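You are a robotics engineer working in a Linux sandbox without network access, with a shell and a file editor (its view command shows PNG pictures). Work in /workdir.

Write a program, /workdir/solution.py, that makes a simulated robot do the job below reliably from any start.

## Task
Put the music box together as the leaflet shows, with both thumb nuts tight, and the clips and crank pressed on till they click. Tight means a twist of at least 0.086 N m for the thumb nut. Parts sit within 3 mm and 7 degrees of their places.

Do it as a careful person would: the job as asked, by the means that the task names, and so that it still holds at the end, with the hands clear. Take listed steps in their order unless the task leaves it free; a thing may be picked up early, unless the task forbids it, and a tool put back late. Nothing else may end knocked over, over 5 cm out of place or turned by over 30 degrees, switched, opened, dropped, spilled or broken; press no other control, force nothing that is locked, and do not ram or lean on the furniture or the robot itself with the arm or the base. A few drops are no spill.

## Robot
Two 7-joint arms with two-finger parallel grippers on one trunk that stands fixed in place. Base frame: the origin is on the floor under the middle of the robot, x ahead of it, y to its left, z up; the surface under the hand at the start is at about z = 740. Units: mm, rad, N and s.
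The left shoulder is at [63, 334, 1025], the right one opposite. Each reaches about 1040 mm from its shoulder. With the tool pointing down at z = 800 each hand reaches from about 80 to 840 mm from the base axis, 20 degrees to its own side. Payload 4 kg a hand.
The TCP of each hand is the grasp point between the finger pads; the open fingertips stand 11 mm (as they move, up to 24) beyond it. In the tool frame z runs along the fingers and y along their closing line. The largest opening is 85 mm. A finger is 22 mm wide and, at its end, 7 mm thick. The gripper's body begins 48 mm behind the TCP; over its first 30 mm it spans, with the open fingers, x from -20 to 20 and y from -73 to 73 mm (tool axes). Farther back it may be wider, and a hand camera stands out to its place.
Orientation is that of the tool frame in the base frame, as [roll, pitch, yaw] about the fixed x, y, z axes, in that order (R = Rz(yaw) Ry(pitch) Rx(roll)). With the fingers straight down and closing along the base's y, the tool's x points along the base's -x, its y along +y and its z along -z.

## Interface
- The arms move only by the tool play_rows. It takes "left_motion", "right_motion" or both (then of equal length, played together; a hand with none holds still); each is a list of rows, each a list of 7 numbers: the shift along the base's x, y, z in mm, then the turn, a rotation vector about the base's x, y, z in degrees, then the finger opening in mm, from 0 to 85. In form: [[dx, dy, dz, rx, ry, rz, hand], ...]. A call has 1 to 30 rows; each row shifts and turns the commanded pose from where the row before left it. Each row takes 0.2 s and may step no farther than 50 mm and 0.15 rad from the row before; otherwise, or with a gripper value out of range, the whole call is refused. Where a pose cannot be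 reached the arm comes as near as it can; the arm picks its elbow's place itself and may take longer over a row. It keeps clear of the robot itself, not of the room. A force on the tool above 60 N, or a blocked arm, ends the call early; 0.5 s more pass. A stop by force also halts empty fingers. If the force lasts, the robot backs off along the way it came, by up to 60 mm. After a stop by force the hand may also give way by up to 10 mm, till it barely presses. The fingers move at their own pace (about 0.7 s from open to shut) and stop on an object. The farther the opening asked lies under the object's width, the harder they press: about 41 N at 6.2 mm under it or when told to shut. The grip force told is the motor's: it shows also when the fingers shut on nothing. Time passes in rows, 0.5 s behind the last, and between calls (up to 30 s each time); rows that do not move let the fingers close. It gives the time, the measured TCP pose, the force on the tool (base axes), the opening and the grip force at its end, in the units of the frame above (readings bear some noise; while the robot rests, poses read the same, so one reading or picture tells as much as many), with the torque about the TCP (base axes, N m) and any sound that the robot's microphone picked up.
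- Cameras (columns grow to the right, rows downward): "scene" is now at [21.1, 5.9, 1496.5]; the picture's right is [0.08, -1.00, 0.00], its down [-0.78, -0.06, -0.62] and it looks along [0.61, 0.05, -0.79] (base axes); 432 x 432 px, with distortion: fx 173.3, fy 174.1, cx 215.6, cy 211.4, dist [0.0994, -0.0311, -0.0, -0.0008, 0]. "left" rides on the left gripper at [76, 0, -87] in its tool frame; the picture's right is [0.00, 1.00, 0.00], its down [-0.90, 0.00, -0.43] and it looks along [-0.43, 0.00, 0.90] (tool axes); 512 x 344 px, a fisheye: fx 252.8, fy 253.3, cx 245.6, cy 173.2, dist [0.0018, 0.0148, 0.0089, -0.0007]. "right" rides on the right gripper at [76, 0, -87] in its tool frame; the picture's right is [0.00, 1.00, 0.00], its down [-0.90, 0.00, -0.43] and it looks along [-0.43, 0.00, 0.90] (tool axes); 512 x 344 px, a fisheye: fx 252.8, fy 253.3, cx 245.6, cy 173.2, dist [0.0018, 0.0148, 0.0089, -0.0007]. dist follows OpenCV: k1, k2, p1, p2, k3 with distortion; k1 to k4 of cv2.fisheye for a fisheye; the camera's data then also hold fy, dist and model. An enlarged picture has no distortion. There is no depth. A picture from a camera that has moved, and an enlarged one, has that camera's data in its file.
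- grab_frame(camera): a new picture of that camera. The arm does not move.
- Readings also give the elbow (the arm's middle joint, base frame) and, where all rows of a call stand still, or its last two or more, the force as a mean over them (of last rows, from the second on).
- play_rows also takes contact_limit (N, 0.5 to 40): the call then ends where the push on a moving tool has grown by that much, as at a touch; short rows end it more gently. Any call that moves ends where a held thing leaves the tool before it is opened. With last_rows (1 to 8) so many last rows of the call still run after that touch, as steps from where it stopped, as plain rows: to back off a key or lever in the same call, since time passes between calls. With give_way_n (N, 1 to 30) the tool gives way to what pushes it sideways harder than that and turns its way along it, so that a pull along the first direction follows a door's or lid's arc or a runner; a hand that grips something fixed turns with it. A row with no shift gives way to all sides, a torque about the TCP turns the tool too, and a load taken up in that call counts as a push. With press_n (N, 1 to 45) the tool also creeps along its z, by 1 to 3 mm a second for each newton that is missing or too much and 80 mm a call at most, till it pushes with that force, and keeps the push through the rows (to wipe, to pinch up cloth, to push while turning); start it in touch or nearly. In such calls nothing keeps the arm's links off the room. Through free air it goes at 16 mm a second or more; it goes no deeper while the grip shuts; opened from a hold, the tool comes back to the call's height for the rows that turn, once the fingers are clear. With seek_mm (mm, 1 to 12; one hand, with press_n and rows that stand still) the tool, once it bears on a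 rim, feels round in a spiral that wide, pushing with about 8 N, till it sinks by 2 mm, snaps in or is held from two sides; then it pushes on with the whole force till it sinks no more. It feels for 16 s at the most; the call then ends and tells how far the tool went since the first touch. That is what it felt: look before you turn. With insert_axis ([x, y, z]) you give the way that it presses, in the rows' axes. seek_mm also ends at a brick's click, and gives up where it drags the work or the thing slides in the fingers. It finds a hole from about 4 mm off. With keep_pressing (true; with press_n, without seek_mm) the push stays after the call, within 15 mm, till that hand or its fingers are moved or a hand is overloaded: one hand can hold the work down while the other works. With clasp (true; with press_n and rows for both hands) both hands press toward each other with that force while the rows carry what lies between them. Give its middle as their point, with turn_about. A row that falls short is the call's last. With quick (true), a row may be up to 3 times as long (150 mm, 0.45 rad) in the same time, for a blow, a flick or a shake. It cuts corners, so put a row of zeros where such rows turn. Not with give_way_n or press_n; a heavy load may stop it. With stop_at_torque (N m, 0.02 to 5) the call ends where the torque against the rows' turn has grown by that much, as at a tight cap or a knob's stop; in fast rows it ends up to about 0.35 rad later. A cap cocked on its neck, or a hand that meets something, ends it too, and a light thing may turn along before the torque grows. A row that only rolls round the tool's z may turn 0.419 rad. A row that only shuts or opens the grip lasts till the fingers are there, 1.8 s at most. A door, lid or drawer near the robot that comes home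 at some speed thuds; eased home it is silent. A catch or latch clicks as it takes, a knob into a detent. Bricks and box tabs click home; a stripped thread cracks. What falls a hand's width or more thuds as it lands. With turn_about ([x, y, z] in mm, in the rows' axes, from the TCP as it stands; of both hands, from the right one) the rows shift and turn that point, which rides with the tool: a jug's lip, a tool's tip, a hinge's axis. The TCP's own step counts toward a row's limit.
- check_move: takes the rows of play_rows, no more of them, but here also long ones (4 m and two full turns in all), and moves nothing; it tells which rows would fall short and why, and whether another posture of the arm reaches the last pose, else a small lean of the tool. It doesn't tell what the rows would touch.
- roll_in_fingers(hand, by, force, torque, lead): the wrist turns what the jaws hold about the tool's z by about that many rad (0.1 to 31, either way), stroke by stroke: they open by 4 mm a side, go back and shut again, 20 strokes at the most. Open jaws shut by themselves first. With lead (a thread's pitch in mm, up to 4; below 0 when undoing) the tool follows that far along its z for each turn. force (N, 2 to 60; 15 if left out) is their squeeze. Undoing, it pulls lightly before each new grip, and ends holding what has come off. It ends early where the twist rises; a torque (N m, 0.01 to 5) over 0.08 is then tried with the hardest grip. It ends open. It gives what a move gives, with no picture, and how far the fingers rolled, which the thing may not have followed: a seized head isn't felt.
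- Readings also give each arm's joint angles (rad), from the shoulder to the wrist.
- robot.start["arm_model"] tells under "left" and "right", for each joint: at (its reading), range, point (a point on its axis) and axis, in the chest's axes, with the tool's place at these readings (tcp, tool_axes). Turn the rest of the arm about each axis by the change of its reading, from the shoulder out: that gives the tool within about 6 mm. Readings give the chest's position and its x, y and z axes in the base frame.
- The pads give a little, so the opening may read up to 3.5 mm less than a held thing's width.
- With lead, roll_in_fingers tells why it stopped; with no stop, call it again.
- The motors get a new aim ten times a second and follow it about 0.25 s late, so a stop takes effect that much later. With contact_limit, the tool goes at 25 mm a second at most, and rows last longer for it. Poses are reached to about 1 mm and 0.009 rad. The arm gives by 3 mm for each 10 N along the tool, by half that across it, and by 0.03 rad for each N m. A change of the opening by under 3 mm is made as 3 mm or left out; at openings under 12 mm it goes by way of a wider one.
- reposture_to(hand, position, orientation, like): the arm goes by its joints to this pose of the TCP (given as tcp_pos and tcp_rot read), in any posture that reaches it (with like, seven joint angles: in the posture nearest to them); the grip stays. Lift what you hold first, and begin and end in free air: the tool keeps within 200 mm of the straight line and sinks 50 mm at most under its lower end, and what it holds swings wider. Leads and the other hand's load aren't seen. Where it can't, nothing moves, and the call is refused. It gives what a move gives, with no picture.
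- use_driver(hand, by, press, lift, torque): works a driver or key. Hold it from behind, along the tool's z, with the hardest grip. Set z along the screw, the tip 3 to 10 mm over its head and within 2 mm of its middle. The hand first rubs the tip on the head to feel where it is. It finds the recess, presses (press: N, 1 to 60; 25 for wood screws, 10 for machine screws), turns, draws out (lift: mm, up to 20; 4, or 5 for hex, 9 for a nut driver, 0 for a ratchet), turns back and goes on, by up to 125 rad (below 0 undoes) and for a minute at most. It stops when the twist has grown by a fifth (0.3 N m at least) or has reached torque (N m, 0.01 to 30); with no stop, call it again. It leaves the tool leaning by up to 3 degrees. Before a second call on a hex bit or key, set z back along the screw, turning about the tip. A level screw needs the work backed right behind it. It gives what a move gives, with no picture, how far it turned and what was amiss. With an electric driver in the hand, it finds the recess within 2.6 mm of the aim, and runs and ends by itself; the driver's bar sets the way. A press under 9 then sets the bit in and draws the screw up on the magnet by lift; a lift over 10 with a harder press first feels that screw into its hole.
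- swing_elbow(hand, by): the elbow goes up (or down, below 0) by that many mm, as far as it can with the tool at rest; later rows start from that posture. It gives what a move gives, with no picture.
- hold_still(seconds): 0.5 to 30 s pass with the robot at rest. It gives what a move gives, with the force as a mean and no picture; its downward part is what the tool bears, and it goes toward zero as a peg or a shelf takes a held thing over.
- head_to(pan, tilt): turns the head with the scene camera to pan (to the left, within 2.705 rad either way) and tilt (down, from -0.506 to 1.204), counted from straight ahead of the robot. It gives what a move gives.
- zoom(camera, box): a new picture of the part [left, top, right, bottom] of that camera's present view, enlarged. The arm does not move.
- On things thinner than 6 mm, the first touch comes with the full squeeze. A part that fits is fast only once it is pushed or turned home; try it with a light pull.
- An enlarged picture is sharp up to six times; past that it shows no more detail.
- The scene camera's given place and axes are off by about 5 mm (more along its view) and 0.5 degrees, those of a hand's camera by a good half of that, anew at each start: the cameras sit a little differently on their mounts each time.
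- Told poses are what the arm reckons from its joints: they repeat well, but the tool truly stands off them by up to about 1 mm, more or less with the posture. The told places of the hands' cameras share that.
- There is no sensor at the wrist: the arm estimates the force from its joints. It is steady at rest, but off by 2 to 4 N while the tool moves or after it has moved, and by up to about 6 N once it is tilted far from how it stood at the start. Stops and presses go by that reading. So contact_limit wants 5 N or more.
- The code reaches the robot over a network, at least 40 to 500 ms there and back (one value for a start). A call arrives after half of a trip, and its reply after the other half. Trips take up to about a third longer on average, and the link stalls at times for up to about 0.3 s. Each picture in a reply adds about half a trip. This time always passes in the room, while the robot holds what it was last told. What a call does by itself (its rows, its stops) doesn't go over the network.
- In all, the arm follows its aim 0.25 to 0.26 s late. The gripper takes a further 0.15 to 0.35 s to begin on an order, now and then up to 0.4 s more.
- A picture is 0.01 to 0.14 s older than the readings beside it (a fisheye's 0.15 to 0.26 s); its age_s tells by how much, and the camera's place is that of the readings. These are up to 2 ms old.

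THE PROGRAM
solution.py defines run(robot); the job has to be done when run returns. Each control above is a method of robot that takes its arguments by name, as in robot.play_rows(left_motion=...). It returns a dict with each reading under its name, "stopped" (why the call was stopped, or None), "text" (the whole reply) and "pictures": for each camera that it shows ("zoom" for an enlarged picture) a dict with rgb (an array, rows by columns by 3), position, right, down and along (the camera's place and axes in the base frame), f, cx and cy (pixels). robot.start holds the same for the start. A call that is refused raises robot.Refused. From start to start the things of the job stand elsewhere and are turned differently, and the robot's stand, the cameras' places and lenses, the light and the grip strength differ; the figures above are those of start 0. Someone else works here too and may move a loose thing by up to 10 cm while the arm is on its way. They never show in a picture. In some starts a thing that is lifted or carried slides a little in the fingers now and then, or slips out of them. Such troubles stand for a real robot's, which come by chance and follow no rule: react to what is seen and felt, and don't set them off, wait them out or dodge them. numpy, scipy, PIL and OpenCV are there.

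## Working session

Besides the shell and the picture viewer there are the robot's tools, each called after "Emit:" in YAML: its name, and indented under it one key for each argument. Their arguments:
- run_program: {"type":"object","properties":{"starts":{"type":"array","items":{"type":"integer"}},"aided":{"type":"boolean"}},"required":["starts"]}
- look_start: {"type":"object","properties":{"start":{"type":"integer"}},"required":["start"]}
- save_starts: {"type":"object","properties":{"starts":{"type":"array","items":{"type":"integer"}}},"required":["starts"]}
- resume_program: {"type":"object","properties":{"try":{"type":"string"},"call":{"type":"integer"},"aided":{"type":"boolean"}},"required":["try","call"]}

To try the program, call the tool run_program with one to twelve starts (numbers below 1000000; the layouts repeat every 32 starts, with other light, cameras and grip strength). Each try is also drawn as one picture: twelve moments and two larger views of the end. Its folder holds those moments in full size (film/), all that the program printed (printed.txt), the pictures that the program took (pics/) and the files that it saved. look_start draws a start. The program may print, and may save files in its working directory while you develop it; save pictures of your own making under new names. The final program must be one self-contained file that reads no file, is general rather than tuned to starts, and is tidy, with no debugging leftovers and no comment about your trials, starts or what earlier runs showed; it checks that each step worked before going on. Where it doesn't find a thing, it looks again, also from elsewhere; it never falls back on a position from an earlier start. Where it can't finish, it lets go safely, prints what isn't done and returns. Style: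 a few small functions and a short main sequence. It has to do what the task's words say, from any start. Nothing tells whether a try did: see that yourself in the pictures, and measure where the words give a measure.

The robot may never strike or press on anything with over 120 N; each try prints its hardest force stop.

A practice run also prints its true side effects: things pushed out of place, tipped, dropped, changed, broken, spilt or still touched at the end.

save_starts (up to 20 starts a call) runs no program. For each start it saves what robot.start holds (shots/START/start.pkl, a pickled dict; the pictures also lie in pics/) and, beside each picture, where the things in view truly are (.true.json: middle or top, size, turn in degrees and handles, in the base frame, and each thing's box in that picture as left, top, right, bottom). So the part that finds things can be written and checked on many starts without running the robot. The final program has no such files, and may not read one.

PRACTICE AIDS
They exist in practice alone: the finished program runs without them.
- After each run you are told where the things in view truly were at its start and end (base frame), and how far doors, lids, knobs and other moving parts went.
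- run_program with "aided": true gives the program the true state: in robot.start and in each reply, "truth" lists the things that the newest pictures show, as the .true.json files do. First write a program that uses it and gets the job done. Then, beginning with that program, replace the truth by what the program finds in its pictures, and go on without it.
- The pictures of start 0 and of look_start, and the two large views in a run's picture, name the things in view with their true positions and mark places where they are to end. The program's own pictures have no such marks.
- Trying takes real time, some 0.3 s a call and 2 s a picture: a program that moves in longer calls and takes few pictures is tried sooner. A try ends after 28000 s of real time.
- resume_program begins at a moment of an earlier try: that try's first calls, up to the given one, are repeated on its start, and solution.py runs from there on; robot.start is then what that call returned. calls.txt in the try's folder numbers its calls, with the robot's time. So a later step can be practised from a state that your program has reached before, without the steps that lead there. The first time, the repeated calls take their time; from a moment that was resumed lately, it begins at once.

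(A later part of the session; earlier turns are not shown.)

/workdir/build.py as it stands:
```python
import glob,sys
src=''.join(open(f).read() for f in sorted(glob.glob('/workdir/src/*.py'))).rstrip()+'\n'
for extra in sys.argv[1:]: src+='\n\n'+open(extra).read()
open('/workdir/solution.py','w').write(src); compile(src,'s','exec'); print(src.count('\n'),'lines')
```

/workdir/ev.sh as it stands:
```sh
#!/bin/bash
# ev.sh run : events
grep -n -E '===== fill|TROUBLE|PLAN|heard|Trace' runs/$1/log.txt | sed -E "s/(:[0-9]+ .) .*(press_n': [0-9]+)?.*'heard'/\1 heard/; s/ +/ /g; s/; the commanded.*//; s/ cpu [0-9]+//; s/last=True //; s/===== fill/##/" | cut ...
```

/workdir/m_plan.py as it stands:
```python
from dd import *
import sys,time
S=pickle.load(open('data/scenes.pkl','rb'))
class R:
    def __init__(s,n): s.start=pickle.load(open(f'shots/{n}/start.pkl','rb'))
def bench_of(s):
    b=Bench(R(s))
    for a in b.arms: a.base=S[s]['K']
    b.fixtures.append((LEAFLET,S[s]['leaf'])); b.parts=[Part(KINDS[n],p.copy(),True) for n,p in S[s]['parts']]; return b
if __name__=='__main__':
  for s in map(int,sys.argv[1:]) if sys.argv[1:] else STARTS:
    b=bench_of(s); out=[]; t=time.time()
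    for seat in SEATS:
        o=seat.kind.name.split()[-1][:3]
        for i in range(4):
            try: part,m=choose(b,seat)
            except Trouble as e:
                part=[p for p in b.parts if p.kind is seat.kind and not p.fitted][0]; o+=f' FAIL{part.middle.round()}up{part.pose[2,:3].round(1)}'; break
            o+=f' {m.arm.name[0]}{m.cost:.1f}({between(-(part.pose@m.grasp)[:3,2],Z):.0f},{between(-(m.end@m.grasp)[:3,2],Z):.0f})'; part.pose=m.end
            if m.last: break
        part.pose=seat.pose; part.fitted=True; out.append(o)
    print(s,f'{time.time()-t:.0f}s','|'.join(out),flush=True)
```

```bash
cd /workdir && cat src/40_arms.py src/50_planning.py
```

```text
# ---------------------------------------------------------------- the robot (poses in the kit's frame)

class Trouble(Exception):
    """A step did not work out."""


class Stuck(Trouble):
    """A part neither goes home nor can be taken away again."""


class Link:
    """The robot, with its latest readings."""

    def __init__(self, robot):
        self.robot, self.readings, self.clicked, self.popped = robot, dict(robot.start), False, False

    def call(self, name, **arguments):
        try:
            reply = getattr(self.robot, name)(**arguments)
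        except self.robot.Refused as refusal:
            raise Trouble(f'{name} was refused: {refusal}') from None
        self.readings.update(reply)
        self.clicked |= any(sound in str(reply.get('heard')) for sound in ('snap', 'click'))
        self.popped |= 'pop' in str(reply.get('heard'))
        return reply


class Camera:
    def __init__(self, link, name):
        self.link, self.name, self.lens = link, name, link.robot.start['pictures'][name]
        self.base = frame(-MAT_Z * Z)   # where the robot stands, as this camera sees the kit
        self.error = frame()            # how the camera sits off its told place

    def zoom(self, offset, half):
        """An enlarged picture; its offset from the lens's axis and its half width count in focal lengths."""
        half = np.clip(self.lens['f'] * half, 39, 168)
        centre = (self.lens['cx'], self.lens['cy']) + self.lens['f'] * offset
        centre = np.clip(centre, half, self.lens['rgb'].shape[1::-1] - half)
        reply = self.link.call('zoom', camera=self.name, box=np.r_[centre - half, centre + half].round().astype(int).tolist())
        view = View(reply['pictures']['zoom'])
        view.pose = self.base @ view.pose @ self.error
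        return view


class Arm(Camera):
    def __init__(self, link, name):
        super().__init__(link, name)
        model = link.readings['arm_model'][name]
        points, axes = np.array(model['point']), np.array(model['axis'])
        limbs = np.diff([*points[1::2], model['tcp']], axis=0)
        self.shoulder, self.lengths = points[1] + link.readings['chest position'], norm(limbs)
        self.outward, self.signs = int(np.sign(self.shoulder[1])), np.ones(7)
        self.signs[::2] = np.sign(dot(axes[::2], np.array([Z, *limbs])))
        self.mount = inv(self.pose) @ self.base @ View(self.lens).pose
        self.gap = OPEN

    def read(self, name):
        return self.link.readings[f'{self.name}_{name}']

    @property
    def pose(self):
        return self.base @ frame(self.read('tcp_pos'), Rotation.from_euler('xyz', self.read('tcp_rot')).as_matrix())

    @property
    def home(self):
        return self.base @ frame((330, 560 * self.outward, MAT_Z + 290)) @ turn(X, 180)

    def posture(self, tools):
        """Near enough the joint angles for tool poses, with the elbow up; and where the wrist then is."""
        upper, fore, hand = self.lengths
        tools = inv(self.base) @ tools
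        along = tools[..., :3, 2]
        wrist = tools[..., :3, 3] - hand * along - self.shoulder
        span, toward = norm(wrist)[..., None], unit(wrist)
        ahead = np.clip((upper ** 2 - fore ** 2 + span ** 2) / (2 * span * upper), -0.9999, 0.9999)
        first = ahead * toward + np.sqrt(1 - ahead ** 2) * unit(Z - toward[..., 2:] * toward)
        second = unit(wrist - upper * first)
        hinges = np.cross(Z, first), np.cross(first, second), np.cross(second, along)
        joints = [angle_about(Z, Y, hinges[0]), np.radians(between(Z, first)),
                  angle_about(first, *hinges[:2]), np.radians(between(first, second)),
                  angle_about(second, *hinges[1:]), np.radians(between(second, along)),
                  angle_about(along, hinges[2], -tools[..., :3, 1])]
        return np.stack(joints, -1) * self.signs, wrist + self.shoulder

    def strain(self, tools):
        """How awkward tool poses are for this arm; endless where they are out of its reach."""
        joints, wrist = self.posture(tools)
        joints, span, full = np.abs(joints), norm(wrist - self.shoulder), self.lengths[:2].sum()
        return (2 * beyond(span, full - 70, full - 3) + beyond(span, 360, 275) + beyond(wrist[..., 0], 300, 190)
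                + beyond(joints[..., 4], 1.3, 2.5) + beyond(joints[..., 5], 1.6, 1.96) + beyond(joints[..., 5], 0.7, 0.2)
                + beyond(joints[..., 6], 1.8, 2.8) + beyond(-self.outward * wrist[..., 1], 0, 320))

    def rows(self, poses, pace):
        rows, poses = [], inv(self.base) @ np.array(poses)
        for a, b in zip(poses, poses[1:]):
            twist = twist_between(a, b, a[:3, 3])
            count = int(max(norm(twist[3:]) / pace, norm(twist[:3]) / 0.145)) + 1
            rows += [np.r_[twist[3:] / count, np.degrees(twist[:3]) / count, self.gap].tolist()] * count
        return rows

    def play(self, *poses, pace=35, pause=0, **options):
        """Goes through poses in straight lines, at so many mm a row, and then stands for some rows."""
        rows = self.rows([self.pose, *poses], pace) + [[0.0] * 6 + [self.gap]] * pause
        for start in range(0, len(rows), 30):
            reply = self.link.call('play_rows', **{f'{self.name}_motion': rows[start:start + 30]}, **options)
            if reply['stopped']:
                break
        return reply

    def glide(self, *poses, pace=35):
        """Goes through poses in free air. After a push, the first stretch only takes the load off."""
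        for way in (poses, *[poses[-1:]] * 3):
            stopped = self.play(*way, pace=pace, pause=1)['stopped']
            if stopped:
                raise Trouble(f'the {self.name} arm was {stopped}')
            if norm((poses[-1] - self.pose)[:3, 3]) < 2.5 and apart(poses[-1], self.pose) < 1.5:
                return
        raise Trouble(f'the {self.name} arm does not get there')

    def feel(self, tool, limit=7):
        """Goes slowly toward a pose till something is in the way; tells by how much it falls short."""
        for _ in range(4):
            before = self.pose
            if not self.play(tool, pace=2.5, pause=2, contact_limit=limit)['stopped'] or norm((before - self.pose)[:3, 3]) < 1.2:
                break
        return norm((tool - self.pose)[:3, 3])

    def press(self, direction, force, wipe=None, **options):
        """Pushes with a force, standing still or wiping sideways by some way."""
        way, pause = ([], 7) if wipe is None else ([frame(wipe) @ self.pose], 2)
        self.play(*way, pace=0.6, pause=pause, press_n=force, insert_axis=(direction @ self.base[:3, :3]).tolist(), **options)

    def raise_elbow(self):
        sag = self.shoulder[2] + self.lengths[0] * np.cos(self.posture(self.pose)[0][1]) - self.read('elbow')[2]
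        if sag > 30:
            self.link.call('swing_elbow', hand=self.name, by=float(sag))

    def set_gap(self, gap):
        gap = float(np.clip(gap, 0, OPEN))
        if gap != self.gap:
            self.gap = gap
            self.play(pause=3)

    def go_home(self):
        home = inv(self.base) @ self.home
        self.link.call('reposture_to', hand=self.name, position=home[:3, 3].tolist(), like=self.posture(self.home)[0].tolist(),
                       orientation=Rotation.from_matrix(home[:3, :3]).as_euler('xyz').tolist())

    def picture(self, point, radius):
        """An enlarged picture of a ball of space."""
        sight, gap = apply(inv(self.pose @ self.mount), point), self.read('finger_gap')
        view = self.zoom(np.radians(between(sight, Z)) * unit(sight[:2]), np.arctan(radius / norm(sight)))
        view.tool = view.pose @ inv(self.mount)
        view.screens = [(Shape(fingers(gap, tip_of(gap)) + BODY[:1]), view.tool, 0.7)]
        return view

    def calibrate(self):
        """Finds how the camera truly sits, from where it sees the open fingers; tells whether that worked."""
        view = self.picture(self.pose[:3, 3], 70)
        view.screens = [(Shape(mirrored((-12, 50, -60), (9, 70, 6), 1, 'black')), view.tool, 0)]
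        tool, score = match(pads(self.read('finger_gap')), view.tool, [view], (0.3, 0.3, 0.3, 3.5, 3.5, 3.5), fine=0.5)
        if score > 0.62:
            self.error, self.mount = self.error @ inv(self.mount) @ inv(tool) @ view.pose, inv(tool) @ view.pose
        return score > 0.62


# ---------------------------------------------------------------- planning

PLAY = 3.5      # room between each open finger and the part
DETOUR = 1.5    # the cost of setting a part down on its way


class Terrain:
    """How high things stand over each square millimetre of the table."""
    CORNER, SIZE = np.array([-350, -650]), np.array([800, 1300])

    def __init__(self, things):
        top = np.full(self.SIZE, -8, np.float32)
        points = np.vstack([apply(pose, shape.cloud) for shape, pose in things])
        np.maximum.at(top, self.cells(points), points[:, 2])
        self.tops = {0: cv2.morphologyEx(top, cv2.MORPH_CLOSE, np.ones((9, 9)))}

    def cells(self, points):
        return tuple(np.moveaxis(np.clip(points[..., :2] - self.CORNER + 0.5, 0, self.SIZE - 1).astype(int), -1, 0))

    def room(self, poses, points, margin):
        """For each pose, the least height of some points over what stands within a margin of them."""
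        if margin not in self.tops:
            self.tops[margin] = cv2.dilate(self.tops[0], cv2.getStructuringElement(cv2.MORPH_ELLIPSE, (2 * margin + 1,) * 2))
        points = apply(poses, points)
        return (points[..., 2] - self.tops[margin][self.cells(points)]).min(-1)

    def crowding(self, tools, width, play):
        """How near the hand, open by some play round a width, comes to things on its way down to poses; endless if it hits."""
        cost = np.zeros(len(tools))
        for points, margin, least in zip(hand_points(width, play), (1, 4, 12), (0.8, 2, 8)):
            left = cost < np.inf
            cost[left] += 0.5 * beyond(self.room(tools[left], points, margin), 3 * least, least)
            cost[left] += 0.3 * (self.room(tools[left], points, 2 * margin + 2) < 0)
        return cost

    def effort(self, arm, tools, width, play=PLAY):
        """How hard it is for an arm to come down to tool poses; endless where it can't."""
        cost = beyond(between(-tools[..., :3, 2], Z), 0, 68) + 1.5 * beyond(np.abs(tools[..., 2, 1]), 0, 0.75)
        for height in (0, 50):
            cost[cost < np.inf] += arm.strain(raised(tools[cost < np.inf], height)) / 2
        cost[cost < np.inf] += self.crowding(tools[cost < np.inf], width, play)
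        return cost


@cache
def grasps_of(kind):
    """The ways to hold a kind of part: the tool's poses in its frame, the widths, and how poorly each one holds."""
    found, cloud = [], Shape(kind.shape.solids, 1.2).cloud
    pitch, aside, deep = np.array(list(itertools.product(range(0, 360, 15), (-9, -6, -3, 0, 3, 6, 9), (-2.5, -1, 1, 3, 5, 7.5, 11, 15)))).T
    for middle, line, width in ((np.array(m), line, w) for m, lines, w in kind.pinches for line in lines):
        pinch, tip = frame(middle) @ tipping(Y, line), tip_of(width)
        tools = turn(Y, pitch) @ frame(np.outer(aside, X) + np.outer(deep - tip, Z))
        points = apply(inv(pinch), cloud)
        *faces, proud = (apply(inv(tools), points[chosen][::chosen.sum() // 300 + 1]) for chosen in (
            *(np.abs(points[:, 1] - side * width / 2) < 0.5 for side in (1, -1)), np.abs(points[:, 1]) > width / 2 + 0.8))
        free = ~((np.abs(proud[..., 0]) < 12.5) & (proud[..., 2] < tip + 1.5)).any(1)
        depths = [np.where(np.abs(face[free, :, 0]) < 10, tip - face[free, :, 2], 0) for face in faces]
        held = np.array([(np.abs(depth - 19) < 18).sum(1) for depth in depths])
        share = (held / held.max(1, keepdims=True, initial=1)).min(0)
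        cost = 2.2 * beyond(share, 1, 0.1) + 1.5 * beyond(depths[0].max(1), 17, 0) + 0.03 * np.abs(aside[free])
        found += [(pinch @ tool, width, c) for tool, c in zip(tools[free], cost) if c < np.inf]
    return tuple(map(np.array, zip(*found)))


def efforts(arms, terrain, kind, pose, chosen=True):
    """The effort of holding a part at a pose: for each of its twins, each arm and each of the chosen grasps."""
    grasps, widths, _ = grasps_of(kind)
    cost = np.full((len(kind.twins), len(arms), len(grasps)), np.inf)
    for (i, arm), width in itertools.product(enumerate(arms), set(widths)):
        these = chosen & (widths == width)
        cost[:, i, these] = terrain.effort(arm, (pose @ kind.twins)[:, None] @ grasps[these], width)
    return cost


def rests_for(kind, terrain, pose):
    """Poses in which a part can be set down, on the freest places along the mat: as it usually lies, or as it does now."""
    room = np.minimum(cv2.distanceTransform(np.uint8(np.abs(terrain.tops[0]) < 1), cv2.DIST_L2, 5), kind.shape.radius + 50)
    cells = np.argwhere(room > 0.8 * kind.shape.radius + 8)
    places, room = cells + terrain.CORNER, room[tuple(cells.T)]
    places = {tuple(places[np.argmax(room - norm(places - (-120, y)) / 3)]) for y in range(-280, 281, 140)}
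    poses, usual = [], between((pose @ kind.twins)[:, None, 2, :3], np.array(kind.rests)).min() < 25
    for up in kind.rests if usual else [*kind.rests, pose[2, :3]]:
        upright = kind.axis is not None and abs(dot(kind.axis, up)) > 0.99
        poses += [frame((*place, 0)) @ spin @ resting(kind.shape, up) for place in places for spin in spins(1 if upright else 8)]
    return np.array(poses)


@dataclass
class Move:
    """A way to take a part somewhere."""
    cost: float
    arm: Arm
    grasp: np.ndarray   # the tool's pose in the part's frame
    width: float
    end: np.ndarray     # the part's pose at the end
    last: bool          # whether that is its goal


def plan(arms, terrain, kind, start, goals, onward):
    """The best next move of a part, given the cost of bringing it to each goal with each arm and grasp.

    Where no grasp serves both ends well, the part first goes to a rest, to be taken anew by either hand.
    """
    grasps, widths, poorness = grasps_of(kind)
    start = raised(start, np.clip(-terrain.room(start, kind.shape.cloud, 0), 0, 2))
    ends, taking = list(goals), efforts(arms, terrain, kind, start) + poorness
    if taking.min() + onward.min() + DETOUR < (taking + onward.min(0)).min():
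        useful = (np.minimum(taking.min(0), onward.min(0)).min(0) < np.inf) | (RANDOM.random(len(grasps)) < 0.15)
        ends += list(rests_for(kind, terrain, start))
        leaving, retaking = (np.array([efforts(arms, terrain, kind, raised(rest, drop), useful).min(0) for rest in ends[len(goals):]])
                             for drop in (3, 0))
        leaving = np.minimum(leaving + 1, retaking)
        for _ in range(3):
            from_rests = (retaking + poorness + onward.min(0)).min((1, 2), keepdims=True)
            onward = np.concatenate([onward[:len(goals)], leaving + DETOUR + from_rests])
    cost = taking + onward.min(0)
    twin, side, index = np.unravel_index(np.argmin(cost), cost.shape)
    arm, grasp, end = arms[side], kind.twins[twin] @ grasps[index], np.argmin(onward[:, side, index])
    poses = ends[end] @ kind.twins
    pose = poses[np.argmin(terrain.effort(arm, raised(poses, 3) @ grasp, widths[index]))]
    return Move(cost.min(), arm, grasp, widths[index], pose, end < len(goals))


def backed(tool, distance):
    """The tool drawn back from a part: as nearly upward as the pads can slide."""
    return frame(distance * unit(Z - tool[2, 1] * tool[:3, 1])) @ tool


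def touches(point, direction):
    """Tool poses in which the shut fingers' tips push on a point in a direction."""
    leans = turn(Y, np.arange(-75, 76, 15))
    contacts = np.outer(np.sign(leans[:, 2, 0].round(3)), 6.35 * X) + (tip_of(0) - 4.5) * Z + 4.5 * leans[:, 2, :3]
    return (frame(point) @ tipping(Z, direction) @ spins(12)[:, None] @ leans @ frame(-contacts)).reshape(-1, 4, 4)


def straight(arm, start, end):
    """Poses on the straight line between two, turning the way round that the wrist allows."""
    lean = tipping(start[:3, 2], end[:3, 2])
    roll = np.degrees(angle_about(end[:3, 2], (lean @ start)[:3, 0], end[:3, 0]))
    twist, ways = np.r_[rotvec(lean), (end - start)[:3, 3]], []
    for angle in (roll, roll - np.copysign(360, roll)):
        shares = np.linspace(0, 1, int(max(norm(twist[3:]) / 34, np.hypot(angle, apart(lean, frame())) / 8)) + 2)
        ways.append(nudged(start, shares[:, None] * twist, start[:3, 3]) @ turn(Z, shares * angle))
    return min(ways, key=lambda way: np.abs(np.unwrap(arm.posture(way)[0][:, 6])).max())


def route(arm, terrain, end, load=()):
    """A way for the hand, and the points of its load, up, across and down to a pose."""
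    start, points = arm.pose, np.vstack([*hand_points(round(arm.read('finger_gap'), -1), 3), *load])
    halfway = straight(arm, start, end)
    halfway = halfway[len(halfway) // 2]
    upright = frame(halfway[:3, 3], (tipping(halfway[:3, 2], -Z) @ halfway)[:3, :3])
    options = []
    for stops in ([], [upright], *([frame(back * X) @ pose for pose in poses]
                                   for back in (80, -80, -160) for poses in ([upright], [start, end], [start, upright, end]))):
        poses = [start, *stops, end]
        way = np.concatenate([straight(arm, a, b) for a, b in zip(poses, poses[1:])])
        lift = np.maximum(20 - terrain.room(way, points, 20), 0)
        steps = np.maximum(np.abs(np.subtract.outer(*[np.arange(len(way))] * 2)) - 2, 0)
        way = raised(way, (lift - 12 * steps).max(1))
        strain = np.minimum(arm.strain(way), 30)
        options.append((strain.max() + strain.mean() + lift.max() / 100 + len(way) / 15, [*way, end]))
    return min(options, key=lambda option: option[0])[1]


def viewpoint(arm, terrain, screens, point, distance, shunned=(), facing=O):
    """A tool pose from which, and from a little to either side of which, the hand's camera sees a point or a face."""
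    bearing, slant = np.array(list(itertools.product(range(0, 360, 45), (12, 24, 36)))).T
    cameras = frame(point) @ turn(Z, bearing) @ turn(Y, slant) @ frame(distance * Z)
    tools, eyes = cameras[:, None] @ spins(18) @ turn(X, 172) @ inv(arm.mount), cameras[:, :3, 3]
    around = point + 12 * np.array([X, Y, -X, -Y]) + 6 * Z
    poorness = 3 * np.array([screened(screens, around, eye).mean() for eye in eyes]) + np.abs(slant - 24) / 30
    squarely = unit(eyes - point) @ facing
    poorness += sum(2 * (norm(eyes - eye) < 120) for eye in shunned) - 2 * squarely - 8 * np.abs(squarely)
    cost = sum(terrain.effort(arm, tools @ frame(side * Y + 25 * Z), OPEN, 0) for side in (-STEREO, STEREO))
    cost += apart(tools, arm.pose) / 200 + poorness[:, None]
    if cost.min() == np.inf:
        raise Trouble('no camera can be brought over the place')
    return tools[np.unravel_index(np.argmin(cost), cost.shape)]
```

```bash
cd /workdir && (OMP_NUM_THREADS=1 timeout 500 python3 m_plan.py 1 8 > /tmp/p1.txt 2>&1 & OMP_NUM_THREADS=1 timeout 500 python3 m_plan.py 9 14 > /tmp/p2.txt 2>&1; wait; cut -c1-200 /tmp/p1.txt /tmp/p2.txt); python3 build.py dbg.py
```

```text
1 91s cyl l0.8(15,15)|cli l5.1(4,0) l2.8(30,60)|cli r3.1(23,60)|fly r0.0(0,0)|blo l0.8(15,15)|com r0.4(0,0)|nut r0.4(1,0)|nut l2.0(1,0)|dra r1.9(7,0)|cra r1.2(16,45)|cov r0.0(0,0)
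8 172s cyl l2.4(46,45)|cli r3.9(28,60)|cli l6.7(16,15) r3.0(30,60)|fly r0.1(15,15)|blo r0.5(15,15)|com r0.6(15,15)|nut l2.8(1,0) r1.0(0,0)|nut l2.9(15,15) r0.5(0,0)|dra r0.9(3,0)|cra r0.8(31,30)|cov r
9 62s cyl l0.6(16,15)|cli l2.6(27,60)|cli l4.7(47,45)|fly r0.1(15,15)|blo l0.7(10,15)|com l0.4(1,0)|nut l0.3(1,0)|nut l0.3(1,0)|dra r1.1(2,0)|cra r0.5(31,30)|cov r0.1(15,15)
14 115s cyl l0.8(31,30)|cli l2.9(25,60)|cli l5.0(2,0) r2.7(45,45)|fly r0.1(15,15)|blo r0.7(1,0)|com r0.5(0,0)|nut l0.8(1,0)|nut l2.7(14,15) r0.3(0,0)|dra r1.4(8,0)|cra r7.4(44,52) r0.5(30,30)|cov r0.2
1858 lines
```

Emit:
run_program:
  starts: [6,8,11,13,15,17,18,19,9,10,14,7]
  aided: true

```text
start 6: the program ran to its end; ended at 1646 s after 533 calls; force stops 0; side effects: none; picture: runs/017_start6/film.png
truly, at the start (base frame, mm): pin cylinder middle [703.0, 346.0, 772.0], turned 0.0 degrees; comb block middle [546.0, 358.0, 758.0], turned -130.0 degrees; steel comb middle [520.0, 254.0, 759.0], turned -90.0 degrees; flywheel middle [429.0, 51.0, 759.0], turned -4.0 degrees; trinket drawer middle [748.0, -302.0, 761.0], turned 164.0 degrees; clear cover middle [638.0, -323.0, 789.0], turned 89.0 degrees; bearing clip middle [465.0, 327.0, 754.0], turned 111.0 degrees; bearing clip middle [716.0, 208.0, 754.0], turned -131.0 degrees; thumb nut middle [527.0, 168.0, 755.0], turned 13.0 degrees; thumb nut middle [519.0, 447.0, 755.0], turned 126.0 degrees; crank middle [474.0, -237.0, 763.0], turned -41.0 degrees; music box case middle [649.0, 44.0, 789.0], turned -90.0 degrees; music box work board middle [604.0, 44.0, 758.0], turned -90.0 degrees
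truly, at the end (base frame, mm): pin cylinder middle [668.0, 14.0, 818.0], turned -1.0 degrees; comb block middle [616.0, 40.0, 804.0], turned -91.0 degrees; steel comb middle [627.0, 39.0, 817.0], turned -90.0 degrees; flywheel middle [626.0, 116.0, 813.0], turned 9.0 degrees; trinket drawer middle [606.0, 48.0, 769.0], turned -91.0 degrees; clear cover middle [651.0, 47.0, 828.0], turned -91.0 degrees; bearing clip middle [669.0, 97.0, 825.0], turned 88.0 degrees; bearing clip middle [668.0, -15.0, 825.0], turned -90.0 degrees; thumb nut middle [617.0, 63.0, 827.0], turned -63.0 degrees; thumb nut middle [616.0, 15.0, 827.0], turned 125.0 degrees; crank middle [666.0, -86.0, 806.0], turned -1.0 degrees
Trying again: the bearing clip is no longer where it was.
The music box is put together.

start 8: the program ran to its end; ended at 2024 s after 822 calls; force stops 0; side effects: none; picture: runs/017_start8/film.png
truly, at the start (base frame, mm): pin cylinder middle [755.0, 242.0, 772.0], turned 3.0 degrees; comb block middle [522.0, -83.0, 758.0], turned 43.0 degrees; steel comb middle [576.0, 143.0, 759.0], turned -88.0 degrees; flywheel middle [507.0, -200.0, 759.0], turned 48.0 degrees; trinket drawer middle [565.0, -386.0, 761.0], turned 173.0 degrees; clear cover middle [837.0, -390.0, 789.0], turned -177.0 degrees; bearing clip middle [801.0, 343.0, 754.0], turned -29.0 degrees; bearing clip middle [528.0, 26.0, 754.0], turned 153.0 degrees; thumb nut middle [667.0, 201.0, 755.0], turned -65.0 degrees; thumb nut middle [734.0, 370.0, 751.0], turned -17.0 degrees; crank middle [669.0, -343.0, 763.0], turned 154.0 degrees; music box work board middle [668.0, -63.0, 758.0], turned -88.0 degrees
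truly, at the end (base frame, mm): pin cylinder middle [724.0, -98.0, 818.0], turned 2.0 degrees; comb block middle [672.0, -75.0, 804.0], turned 91.0 degrees; steel comb middle [683.0, -74.0, 817.0], turned -89.0 degrees; flywheel middle [678.0, 3.0, 813.0], turned 130.0 degrees; trinket drawer middle [662.0, -66.0, 769.0], turned -89.0 degrees; clear cover middle [705.0, -65.0, 828.0], turned -89.0 degrees; bearing clip middle [722.0, -15.0, 825.0], turned 91.0 degrees; bearing clip middle [725.0, -127.0, 825.0], turned -89.0 degrees; thumb nut middle [671.0, -50.0, 827.0], turned -77.0 degrees; thumb nut middle [672.0, -98.0, 827.0], turned -150.0 degrees; crank middle [727.0, -198.0, 806.0], turned 2.0 degrees
Trying again: the case is not to be seen.
Trying again: the bearing clip is no longer where it was.
Trying again: no hand can get at the bearing clip as it lies.
Trying again: no hand can get at the bearing clip as it lies.
Trying again: no hand can get at the bearing clip as it lies.
Trying again: the bearing clip is not in its seat.
Trying again: the right arm was stopped in row 7 (right hand): the held thing left the tool; the commanded pose is now the measured one.
Trying again: the trinket drawer does not go in.
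The music box is put together.

start 11: the program ran to its end; ended at 1610 s after 494 calls; force stops 0; side effects: none; picture: runs/017_start11/film.png
truly, at the start (base frame, mm): pin cylinder middle [744.0, 309.0, 772.0], turned -4.0 degrees; comb block middle [460.0, 96.0, 757.0], turned 0.0 degrees; steel comb middle [554.0, 232.0, 759.0], turned -95.0 degrees; flywheel middle [626.0, -180.0, 767.0], turned 144.0 degrees; trinket drawer middle [598.0, -309.0, 761.0], turned -97.0 degrees; clear cover middle [742.0, -324.0, 789.0], turned 57.0 degrees; bearing clip middle [614.0, 324.0, 754.0], turned -9.0 degrees; bearing clip middle [566.0, 371.0, 754.0], turned 1.0 degrees; thumb nut middle [757.0, 170.0, 755.0], turned 96.0 degrees; thumb nut middle [494.0, 56.0, 755.0], turned 84.0 degrees; crank middle [487.0, -367.0, 763.0], turned -159.0 degrees; music box case middle [666.0, 13.0, 789.0], turned -95.0 degrees; music box work board middle [621.0, 16.0, 758.0], turned -95.0 degrees
truly, at the end (base frame, mm): pin cylinder middle [685.0, -24.0, 818.0], turned -5.0 degrees; comb block middle [635.0, 6.0, 804.0], turned -95.0 degrees; steel comb middle [646.0, 5.0, 817.0], turned -95.0 degrees; flywheel middle [650.0, 81.0, 813.0], turned 99.0 degrees; trinket drawer middle [626.0, 15.0, 769.0], turned -95.0 degrees; clear cover middle [671.0, 10.0, 828.0], turned -95.0 degrees; bearing clip middle [682.0, -53.0, 825.0], turned -94.0 degrees; bearing clip middle [692.0, 59.0, 825.0], turned 85.0 degrees; thumb nut middle [633.0, -18.0, 827.0], turned 106.0 degrees; thumb nut middle [637.0, 30.0, 827.0], turned 153.0 degrees; crank middle [677.0, -123.0, 806.0], turned -5.0 degrees
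The music box is put together.

start 13: the program ran to its end; ended at 1393 s after 490 calls; force stops 0; side effects: none; picture: runs/017_start13/film.png
truly, at the start (base frame, mm): pin cylinder middle [770.0, 319.0, 772.0], turned -4.0 degrees; comb block middle [521.0, 394.0, 758.0], turned -177.0 degrees; steel comb middle [581.0, 242.0, 759.0], turned -94.0 degrees; flywheel middle [499.0, 56.0, 767.0], turned 91.0 degrees; trinket drawer middle [500.0, -372.0, 761.0], turned 80.0 degrees; clear cover middle [682.0, -356.0, 789.0], turned 177.0 degrees; bearing clip middle [702.0, 179.0, 754.0], turned -70.0 degrees; bearing clip middle [638.0, 398.0, 754.0], turned 149.0 degrees; thumb nut middle [529.0, 236.0, 755.0], turned 151.0 degrees; thumb nut middle [841.0, 268.0, 748.0], turned -66.0 degrees; crank middle [577.0, -223.0, 763.0], turned -126.0 degrees; music box work board middle [648.0, 26.0, 758.0], turned -94.0 degrees; music box case middle [693.0, 22.0, 789.0], turned -94.0 degrees
truly, at the end (base frame, mm): pin cylinder middle [712.0, -10.0, 818.0], turned 176.0 degrees; comb block middle [661.0, 18.0, 804.0], turned 86.0 degrees; steel comb middle [673.0, 18.0, 817.0], turned -94.0 degrees; flywheel middle [675.0, 94.0, 813.0], turned 121.0 degrees; trinket drawer middle [652.0, 27.0, 769.0], turned -94.0 degrees; clear cover middle [696.0, 24.0, 828.0], turned -94.0 degrees; bearing clip middle [710.0, -39.0, 825.0], turned -92.0 degrees; bearing clip middle [717.0, 73.0, 825.0], turned 86.0 degrees; thumb nut middle [663.0, 42.0, 827.0], turned 145.0 degrees; thumb nut middle [660.0, -6.0, 827.0], turned -124.0 degrees; crank middle [706.0, -109.0, 806.0], turned -4.0 degrees
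The music box is put together.

start 15: the program ran to its end; ended at 1572 s after 548 calls; force stops 0; side effects: none; picture: runs/017_start15/film.png
truly, at the start (base frame, mm): pin cylinder middle [760.0, 276.0, 772.0], turned 1.0 degrees; comb block middle [560.0, 45.0, 758.0], turned -58.0 degrees; steel comb middle [578.0, 183.0, 759.0], turned -89.0 degrees; flywheel middle [491.0, -122.0, 759.0], turned 95.0 degrees; trinket drawer middle [547.0, -433.0, 763.0], turned -39.0 degrees; clear cover middle [838.0, -338.0, 788.0], turned -24.0 degrees; bearing clip middle [723.0, 161.0, 754.0], turned 75.0 degrees; bearing clip middle [811.0, 204.0, 754.0], turned 159.0 degrees; thumb nut middle [582.0, 373.0, 755.0], turned 48.0 degrees; thumb nut middle [693.0, 219.0, 755.0], turned 56.0 degrees; crank middle [538.0, -302.0, 763.0], turned -69.0 degrees; music box work board middle [664.0, -26.0, 758.0], turned -89.0 degrees; music box case middle [709.0, -26.0, 789.0], turned -89.0 degrees
truly, at the end (base frame, mm): pin cylinder middle [733.0, -61.0, 818.0], turned -180.0 degrees; comb block middle [680.0, -36.0, 804.0], turned -90.0 degrees; steel comb middle [691.0, -36.0, 817.0], turned -90.0 degrees; flywheel middle [688.0, 41.0, 813.0], turned 20.0 degrees; trinket drawer middle [671.0, -28.0, 769.0], turned -90.0 degrees; clear cover middle [714.0, -28.0, 828.0], turned -90.0 degrees; bearing clip middle [733.0, -90.0, 825.0], turned 91.0 degrees; bearing clip middle [732.0, 22.0, 825.0], turned 90.0 degrees; thumb nut middle [681.0, -12.0, 827.0], turned 96.0 degrees; thumb nut middle [681.0, -60.0, 827.0], turned 113.0 degrees; crank middle [734.0, -160.0, 806.0], turned 1.0 degrees
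The music box is put together.

start 17: the program ran to its end; ended at 831 s after 308 calls; force stops 0; side effects: none; picture: runs/017_start17/film.png
truly, at the start (base frame, mm): pin cylinder middle [671.0, 263.0, 772.0], turned 7.0 degrees; comb block middle [526.0, 51.0, 758.0], turned 131.0 degrees; steel comb middle [500.0, 151.0, 759.0], turned -83.0 degrees; flywheel middle [658.0, -177.0, 767.0], turned -107.0 degrees; trinket drawer middle [542.0, -453.0, 764.0], turned -107.0 degrees; clear cover middle [720.0, -306.0, 789.0], turned 0.0 degrees; bearing clip middle [465.0, 268.0, 754.0], turned -95.0 degrees; bearing clip middle [727.0, 110.0, 754.0], turned 95.0 degrees; thumb nut middle [454.0, 129.0, 755.0], turned 16.0 degrees; thumb nut middle [568.0, 292.0, 755.0], turned -47.0 degrees; crank middle [632.0, -445.0, 763.0], turned -120.0 degrees; music box work board middle [608.0, -48.0, 758.0], turned -83.0 degrees; music box case middle [652.0, -43.0, 789.0], turned -83.0 degrees
truly, at the end (base frame, mm): pin cylinder middle [673.0, -72.0, 818.0], turned 7.0 degrees; comb block middle [526.0, 51.0, 758.0], turned 131.0 degrees; steel comb middle [500.0, 150.0, 759.0], turned -83.0 degrees; flywheel middle [658.0, -177.0, 767.0], turned -107.0 degrees; trinket drawer middle [542.0, -453.0, 764.0], turned -107.0 degrees; clear cover middle [720.0, -306.0, 789.0], turned 0.0 degrees; bearing clip middle [663.0, 10.0, 825.0], turned 97.0 degrees; bearing clip middle [679.0, 178.0, 754.0], turned 103.0 degrees; thumb nut middle [454.0, 129.0, 755.0], turned 16.0 degrees; thumb nut middle [568.0, 292.0, 755.0], turned -47.0 degrees; crank middle [632.0, -445.0, 763.0], turned -120.0 degrees
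Trying again: the fingers missed the bearing clip.
Trying again: no hand can get at the bearing clip as it lies.
Trying again: no hand can get at the bearing clip as it lies.
Trying again: no hand can get at the bearing clip as it lies.
Trying again: no hand can get at the bearing clip as it lies.
Trying again: no hand can get at the bearing clip as it lies.
Trying again: no hand can get at the bearing clip as it lies.
Trying again: no hand can get at the bearing clip as it lies.
Trying again: no hand can get at the bearing clip as it lies.
Trying again: no hand can get at the bearing clip as it lies.
Stopped: no hand can get at the bearing clip as it lies. Not fitted: bearing clip, flywheel, comb block, steel comb, thumb nut, thumb nut, trinket drawer, crank, clear cover.

start 18: the program ran to its end; ended at 1352 s after 483 calls; force stops 0; side effects: none; picture: runs/017_start18/film.png
truly, at the start (base frame, mm): pin cylinder middle [628.0, 289.0, 772.0], turned 2.0 degrees; comb block middle [705.0, -98.0, 757.0], turned 6.0 degrees; steel comb middle [447.0, 192.0, 759.0], turned -88.0 degrees; flywheel middle [398.0, -450.0, 759.0], turned 50.0 degrees; trinket drawer middle [498.0, -385.0, 767.0], turned -102.0 degrees; clear cover middle [675.0, -373.0, 789.0], turned 169.0 degrees; bearing clip middle [585.0, 154.0, 754.0], turned -36.0 degrees; bearing clip middle [387.0, 314.0, 754.0], turned 11.0 degrees; thumb nut middle [658.0, 138.0, 755.0], turned 90.0 degrees; thumb nut middle [494.0, 128.0, 755.0], turned -60.0 degrees; crank middle [484.0, -298.0, 763.0], turned -72.0 degrees; music box case middle [582.0, -14.0, 789.0], turned -88.0 degrees; music box work board middle [537.0, -15.0, 758.0], turned -88.0 degrees
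truly, at the end (base frame, mm): pin cylinder middle [602.0, -47.0, 818.0], turned 2.0 degrees; comb block middle [548.0, -22.0, 804.0], turned 92.0 degrees; steel comb middle [560.0, -22.0, 820.0], turned -89.0 degrees; flywheel middle [555.0, 54.0, 813.0], turned -55.0 degrees; trinket drawer middle [499.0, -385.0, 766.0], turned -102.0 degrees; clear cover middle [675.0, -373.0, 789.0], turned 169.0 degrees; bearing clip middle [602.0, -75.0, 825.0], turned -88.0 degrees; bearing clip middle [599.0, 37.0, 825.0], turned 92.0 degrees; thumb nut middle [548.0, 1.0, 829.0], turned -48.0 degrees; thumb nut middle [550.0, -47.0, 833.0], turned -73.0 degrees; crank middle [485.0, -297.0, 763.0], turned -72.0 degrees
Trying again: the bearing clip is no longer where it was.
Trying again: the bearing clip is not in its seat.
Stopped: the thumb nut does not go home. Not fitted: thumb nut, trinket drawer, crank, clear cover.

start 19: the program ran to its end; ended at 639 s after 256 calls; force stops 0; side effects: none; picture: runs/017_start19/film.png
truly, at the start (base frame, mm): pin cylinder middle [678.0, 366.0, 772.0], turned 5.0 degrees; comb block middle [609.0, 334.0, 758.0], turned 146.0 degrees; steel comb middle [504.0, 259.0, 759.0], turned -85.0 degrees; flywheel middle [472.0, 77.0, 767.0], turned 135.0 degrees; trinket drawer middle [501.0, -244.0, 761.0], turned 66.0 degrees; clear cover middle [770.0, -244.0, 789.0], turned -174.0 degrees; bearing clip middle [610.0, 273.0, 754.0], turned -24.0 degrees; bearing clip middle [751.0, 147.0, 754.0], turned -25.0 degrees; thumb nut middle [407.0, 331.0, 748.0], turned -168.0 degrees; thumb nut middle [512.0, 194.0, 755.0], turned 150.0 degrees; crank middle [596.0, -213.0, 763.0], turned 36.0 degrees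; music box work board middle [606.0, 57.0, 758.0], turned -85.0 degrees; music box case middle [650.0, 61.0, 789.0], turned -85.0 degrees
truly, at the end (base frame, mm): pin cylinder middle [672.0, 29.0, 818.0], turned 5.0 degrees; comb block middle [609.0, 334.0, 758.0], turned 146.0 degrees; steel comb middle [503.0, 258.0, 759.0], turned -85.0 degrees; flywheel middle [472.0, 77.0, 767.0], turned 135.0 degrees; trinket drawer middle [501.0, -244.0, 761.0], turned 66.0 degrees; clear cover middle [770.0, -244.0, 789.0], turned -174.0 degrees; bearing clip middle [586.0, 226.0, 754.0], turned -1.0 degrees; bearing clip middle [751.0, 147.0, 754.0], turned -25.0 degrees; thumb nut middle [407.0, 331.0, 748.0], turned -168.0 degrees; thumb nut middle [512.0, 194.0, 755.0], turned 150.0 degrees; crank middle [596.0, -213.0, 763.0], turned 36.0 degrees
Trying again: no hand can get at the bearing clip as it lies.
Trying again: no hand can get at the bearing clip as it lies.
Trying again: no hand can get at the bearing clip as it lies.
Trying again: no hand can get at the bearing clip as it lies.
Trying again: no hand can get at the bearing clip as it lies.
Trying again: no hand can get at the bearing clip as it lies.
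Trying again: no hand can get at the bearing clip as it lies.
Trying again: no hand can get at the bearing clip as it lies.
Trying again: no hand can get at the bearing clip as it lies.
Stopped: no hand can get at the bearing clip as it lies. Not fitted: bearing clip, bearing clip, flywheel, comb block, steel comb, thumb nut, thumb nut, trinket drawer, crank, clear cover.

start 9: the program ran to its end; ended at 2073 s after 711 calls; force stops 0; side effects: none; picture: runs/017_start9/film.png
truly, at the start (base frame, mm): pin cylinder middle [666.0, 299.0, 772.0], turned 1.0 degrees; comb block middle [736.0, 230.0, 756.0], turned -126.0 degrees; steel comb middle [484.0, 204.0, 759.0], turned -89.0 degrees; flywheel middle [747.0, -36.0, 759.0], turned 110.0 degrees; trinket drawer middle [472.0, -410.0, 761.0], turned -141.0 degrees; clear cover middle [670.0, -353.0, 789.0], turned 108.0 degrees; bearing clip middle [420.0, 108.0, 754.0], turned -2.0 degrees; bearing clip middle [399.0, 356.0, 752.0], turned -179.0 degrees; thumb nut middle [584.0, 222.0, 755.0], turned -141.0 degrees; thumb nut middle [657.0, 176.0, 755.0], turned 157.0 degrees; crank middle [464.0, -276.0, 763.0], turned 166.0 degrees; music box case middle [617.0, -4.0, 789.0], turned -89.0 degrees; music box work board middle [572.0, -5.0, 758.0], turned -89.0 degrees
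truly, at the end (base frame, mm): pin cylinder middle [642.0, -37.0, 818.0], turned 1.0 degrees; comb block middle [589.0, -13.0, 804.0], turned -89.0 degrees; steel comb middle [600.0, -13.0, 817.0], turned -89.0 degrees; flywheel middle [596.0, 64.0, 813.0], turned -159.0 degrees; trinket drawer middle [579.0, -5.0, 769.0], turned -89.0 degrees; clear cover middle [623.0, -5.0, 828.0], turned -89.0 degrees; bearing clip middle [640.0, 46.0, 825.0], turned 91.0 degrees; bearing clip middle [642.0, -66.0, 825.0], turned -89.0 degrees; thumb nut middle [588.0, 11.0, 827.0], turned -171.0 degrees; thumb nut middle [589.0, -37.0, 827.0], turned -89.0 degrees; crank middle [644.0, -136.0, 806.0], turned 1.0 degrees
Trying again: the left arm was stopped in row 4 (left hand): the held thing left the tool; the commanded pose is now the measured one.
Trying again: the left arm was stopped in row 11 (left hand): the held thing left the tool; the commanded pose is now the measured one.
Trying again: the right arm was stopped in row 10 (right hand): the held thing left the tool; the commanded pose is now the measured one.
Trying again: no hand can get at the thumb nut as it lies.
Trying again: the left arm was stopped in row 30 (left hand): the held thing left the tool; the commanded pose is now the measured one.
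The music box is put together.

start 10: the program ran to its end; ended at 1683 s after 565 calls; force stops 0; side effects: none; picture: runs/017_start10/film.png
truly, at the start (base frame, mm): pin cylinder middle [704.0, 227.0, 772.0], turned 3.0 degrees; comb block middle [482.0, -42.0, 758.0], turned -19.0 degrees; steel comb middle [526.0, 126.0, 759.0], turned -87.0 degrees; flywheel middle [515.0, -112.0, 767.0], turned -54.0 degrees; trinket drawer middle [533.0, -508.0, 761.0], turned -127.0 degrees; clear cover middle [690.0, -401.0, 789.0], turned 60.0 degrees; bearing clip middle [439.0, 142.0, 748.0], turned 11.0 degrees; bearing clip middle [525.0, 251.0, 754.0], turned -78.0 degrees; thumb nut middle [771.0, 91.0, 755.0], turned -9.0 degrees; thumb nut middle [507.0, 47.0, 755.0], turned 123.0 degrees; crank middle [528.0, -397.0, 763.0], turned 156.0 degrees; music box work board middle [621.0, -79.0, 758.0], turned -87.0 degrees; music box case middle [666.0, -77.0, 789.0], turned -87.0 degrees
truly, at the end (base frame, mm): pin cylinder middle [689.0, -110.0, 818.0], turned 3.0 degrees; comb block middle [635.0, -88.0, 804.0], turned -87.0 degrees; steel comb middle [646.0, -87.0, 817.0], turned -87.0 degrees; flywheel middle [640.0, -10.0, 813.0], turned 6.0 degrees; trinket drawer middle [625.0, -80.0, 769.0], turned -87.0 degrees; clear cover middle [668.0, -78.0, 828.0], turned -87.0 degrees; bearing clip middle [690.0, -139.0, 825.0], turned 93.0 degrees; bearing clip middle [684.0, -27.0, 825.0], turned 92.0 degrees; thumb nut middle [637.0, -112.0, 827.0], turned -159.0 degrees; thumb nut middle [634.0, -64.0, 827.0], turned -3.0 degrees; crank middle [694.0, -209.0, 806.0], turned 3.0 degrees
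Trying again: the right arm was stopped in row 7 (right hand): the held thing left the tool; the commanded pose is now the measured one.
Trying again: the crank is not in the fingers.
The music box is put together.

start 14: the program ran to its end; ended at 1976 s after 641 calls; force stops 0; side effects: none; picture: runs/017_start14/film.png
truly, at the start (base frame, mm): pin cylinder middle [710.0, 228.0, 772.0], turned -2.0 degrees; comb block middle [450.0, 192.0, 758.0], turned 88.0 degrees; steel comb middle [524.0, 143.0, 759.0], turned -92.0 degrees; flywheel middle [765.0, -284.0, 759.0], turned 50.0 degrees; trinket drawer middle [485.0, -437.0, 765.0], turned -173.0 degrees; clear cover middle [625.0, -424.0, 789.0], turned 99.0 degrees; bearing clip middle [483.0, 255.0, 754.0], turned 153.0 degrees; bearing clip middle [764.0, 329.0, 754.0], turned -42.0 degrees; thumb nut middle [630.0, 74.0, 755.0], turned -169.0 degrees; thumb nut middle [739.0, 101.0, 755.0], turned 101.0 degrees; crank middle [744.0, -348.0, 755.0], turned -95.0 degrees; music box case middle [646.0, -71.0, 789.0], turned -92.0 degrees; music box work board middle [601.0, -70.0, 758.0], turned -92.0 degrees
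truly, at the end (base frame, mm): pin cylinder middle [662.0, -109.0, 818.0], turned 176.0 degrees; comb block middle [612.0, -80.0, 804.0], turned 86.0 degrees; steel comb middle [623.0, -81.0, 817.0], turned -94.0 degrees; flywheel middle [625.0, -4.0, 813.0], turned 19.0 degrees; trinket drawer middle [602.0, -71.0, 769.0], turned -94.0 degrees; clear cover middle [646.0, -74.0, 828.0], turned -94.0 degrees; bearing clip middle [659.0, -138.0, 825.0], turned 85.0 degrees; bearing clip middle [668.0, -26.0, 825.0], turned 85.0 degrees; thumb nut middle [613.0, -56.0, 827.0], turned -175.0 degrees; thumb nut middle [610.0, -104.0, 827.0], turned -116.0 degrees; crank middle [656.0, -208.0, 806.0], turned -4.0 degrees
Trying again: the bearing clip is not in its seat.
The music box is put together.

start 7: the program ran to its end; ended at 1521 s after 540 calls; force stops 0; side effects: none; picture: runs/017_start7/film.png
truly, at the start (base frame, mm): pin cylinder middle [658.0, 246.0, 772.0], turned -5.0 degrees; comb block middle [396.0, 112.0, 758.0], turned 89.0 degrees; steel comb middle [468.0, 171.0, 759.0], turned -95.0 degrees; flywheel middle [475.0, -276.0, 767.0], turned -20.0 degrees; trinket drawer middle [447.0, -389.0, 767.0], turned -5.0 degrees; clear cover middle [649.0, -365.0, 789.0], turned 6.0 degrees; bearing clip middle [687.0, 26.0, 754.0], turned 49.0 degrees; bearing clip middle [601.0, 390.0, 748.0], turned 69.0 degrees; thumb nut middle [395.0, 379.0, 748.0], turned -164.0 degrees; thumb nut middle [408.0, 282.0, 755.0], turned 86.0 degrees; crank middle [517.0, -361.0, 763.0], turned -157.0 degrees; music box case middle [578.0, -49.0, 789.0], turned -95.0 degrees; music box work board middle [533.0, -46.0, 758.0], turned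 -95.0 degrees; music box leaflet middle [836.0, 7.0, 873.0], turned -100.0 degrees
truly, at the end (base frame, mm): pin cylinder middle [595.0, -85.0, 818.0], turned -5.0 degrees; comb block middle [546.0, -55.0, 804.0], turned 85.0 degrees; steel comb middle [557.0, -56.0, 817.0], turned -95.0 degrees; flywheel middle [560.0, 20.0, 813.0], turned -21.0 degrees; trinket drawer middle [536.0, -47.0, 769.0], turned -95.0 degrees; clear cover middle [581.0, -51.0, 828.0], turned -95.0 degrees; bearing clip middle [602.0, -3.0, 825.0], turned 85.0 degrees; bearing clip middle [592.0, -114.0, 825.0], turned -96.0 degrees; thumb nut middle [543.0, -80.0, 827.0], turned -135.0 degrees; thumb nut middle [548.0, -32.0, 827.0], turned 139.0 degrees; crank middle [588.0, -184.0, 806.0], turned -5.0 degrees
Trying again: the right arm was stopped in row 9 (right hand): the held thing left the tool; the commanded pose is now the measured one.
The music box is put together.
```

```bash
cd /workdir; ./ev.sh 017_start19 | cut -c1-170 | tail -n +28 | head -70
```

```text
(no output)
```

```bash
cd /workdir && ./ev.sh 017_start17 | cut -c1-170 | grep -v "match case" | tail -n +42 | head -60
```

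```text
(no output)
```

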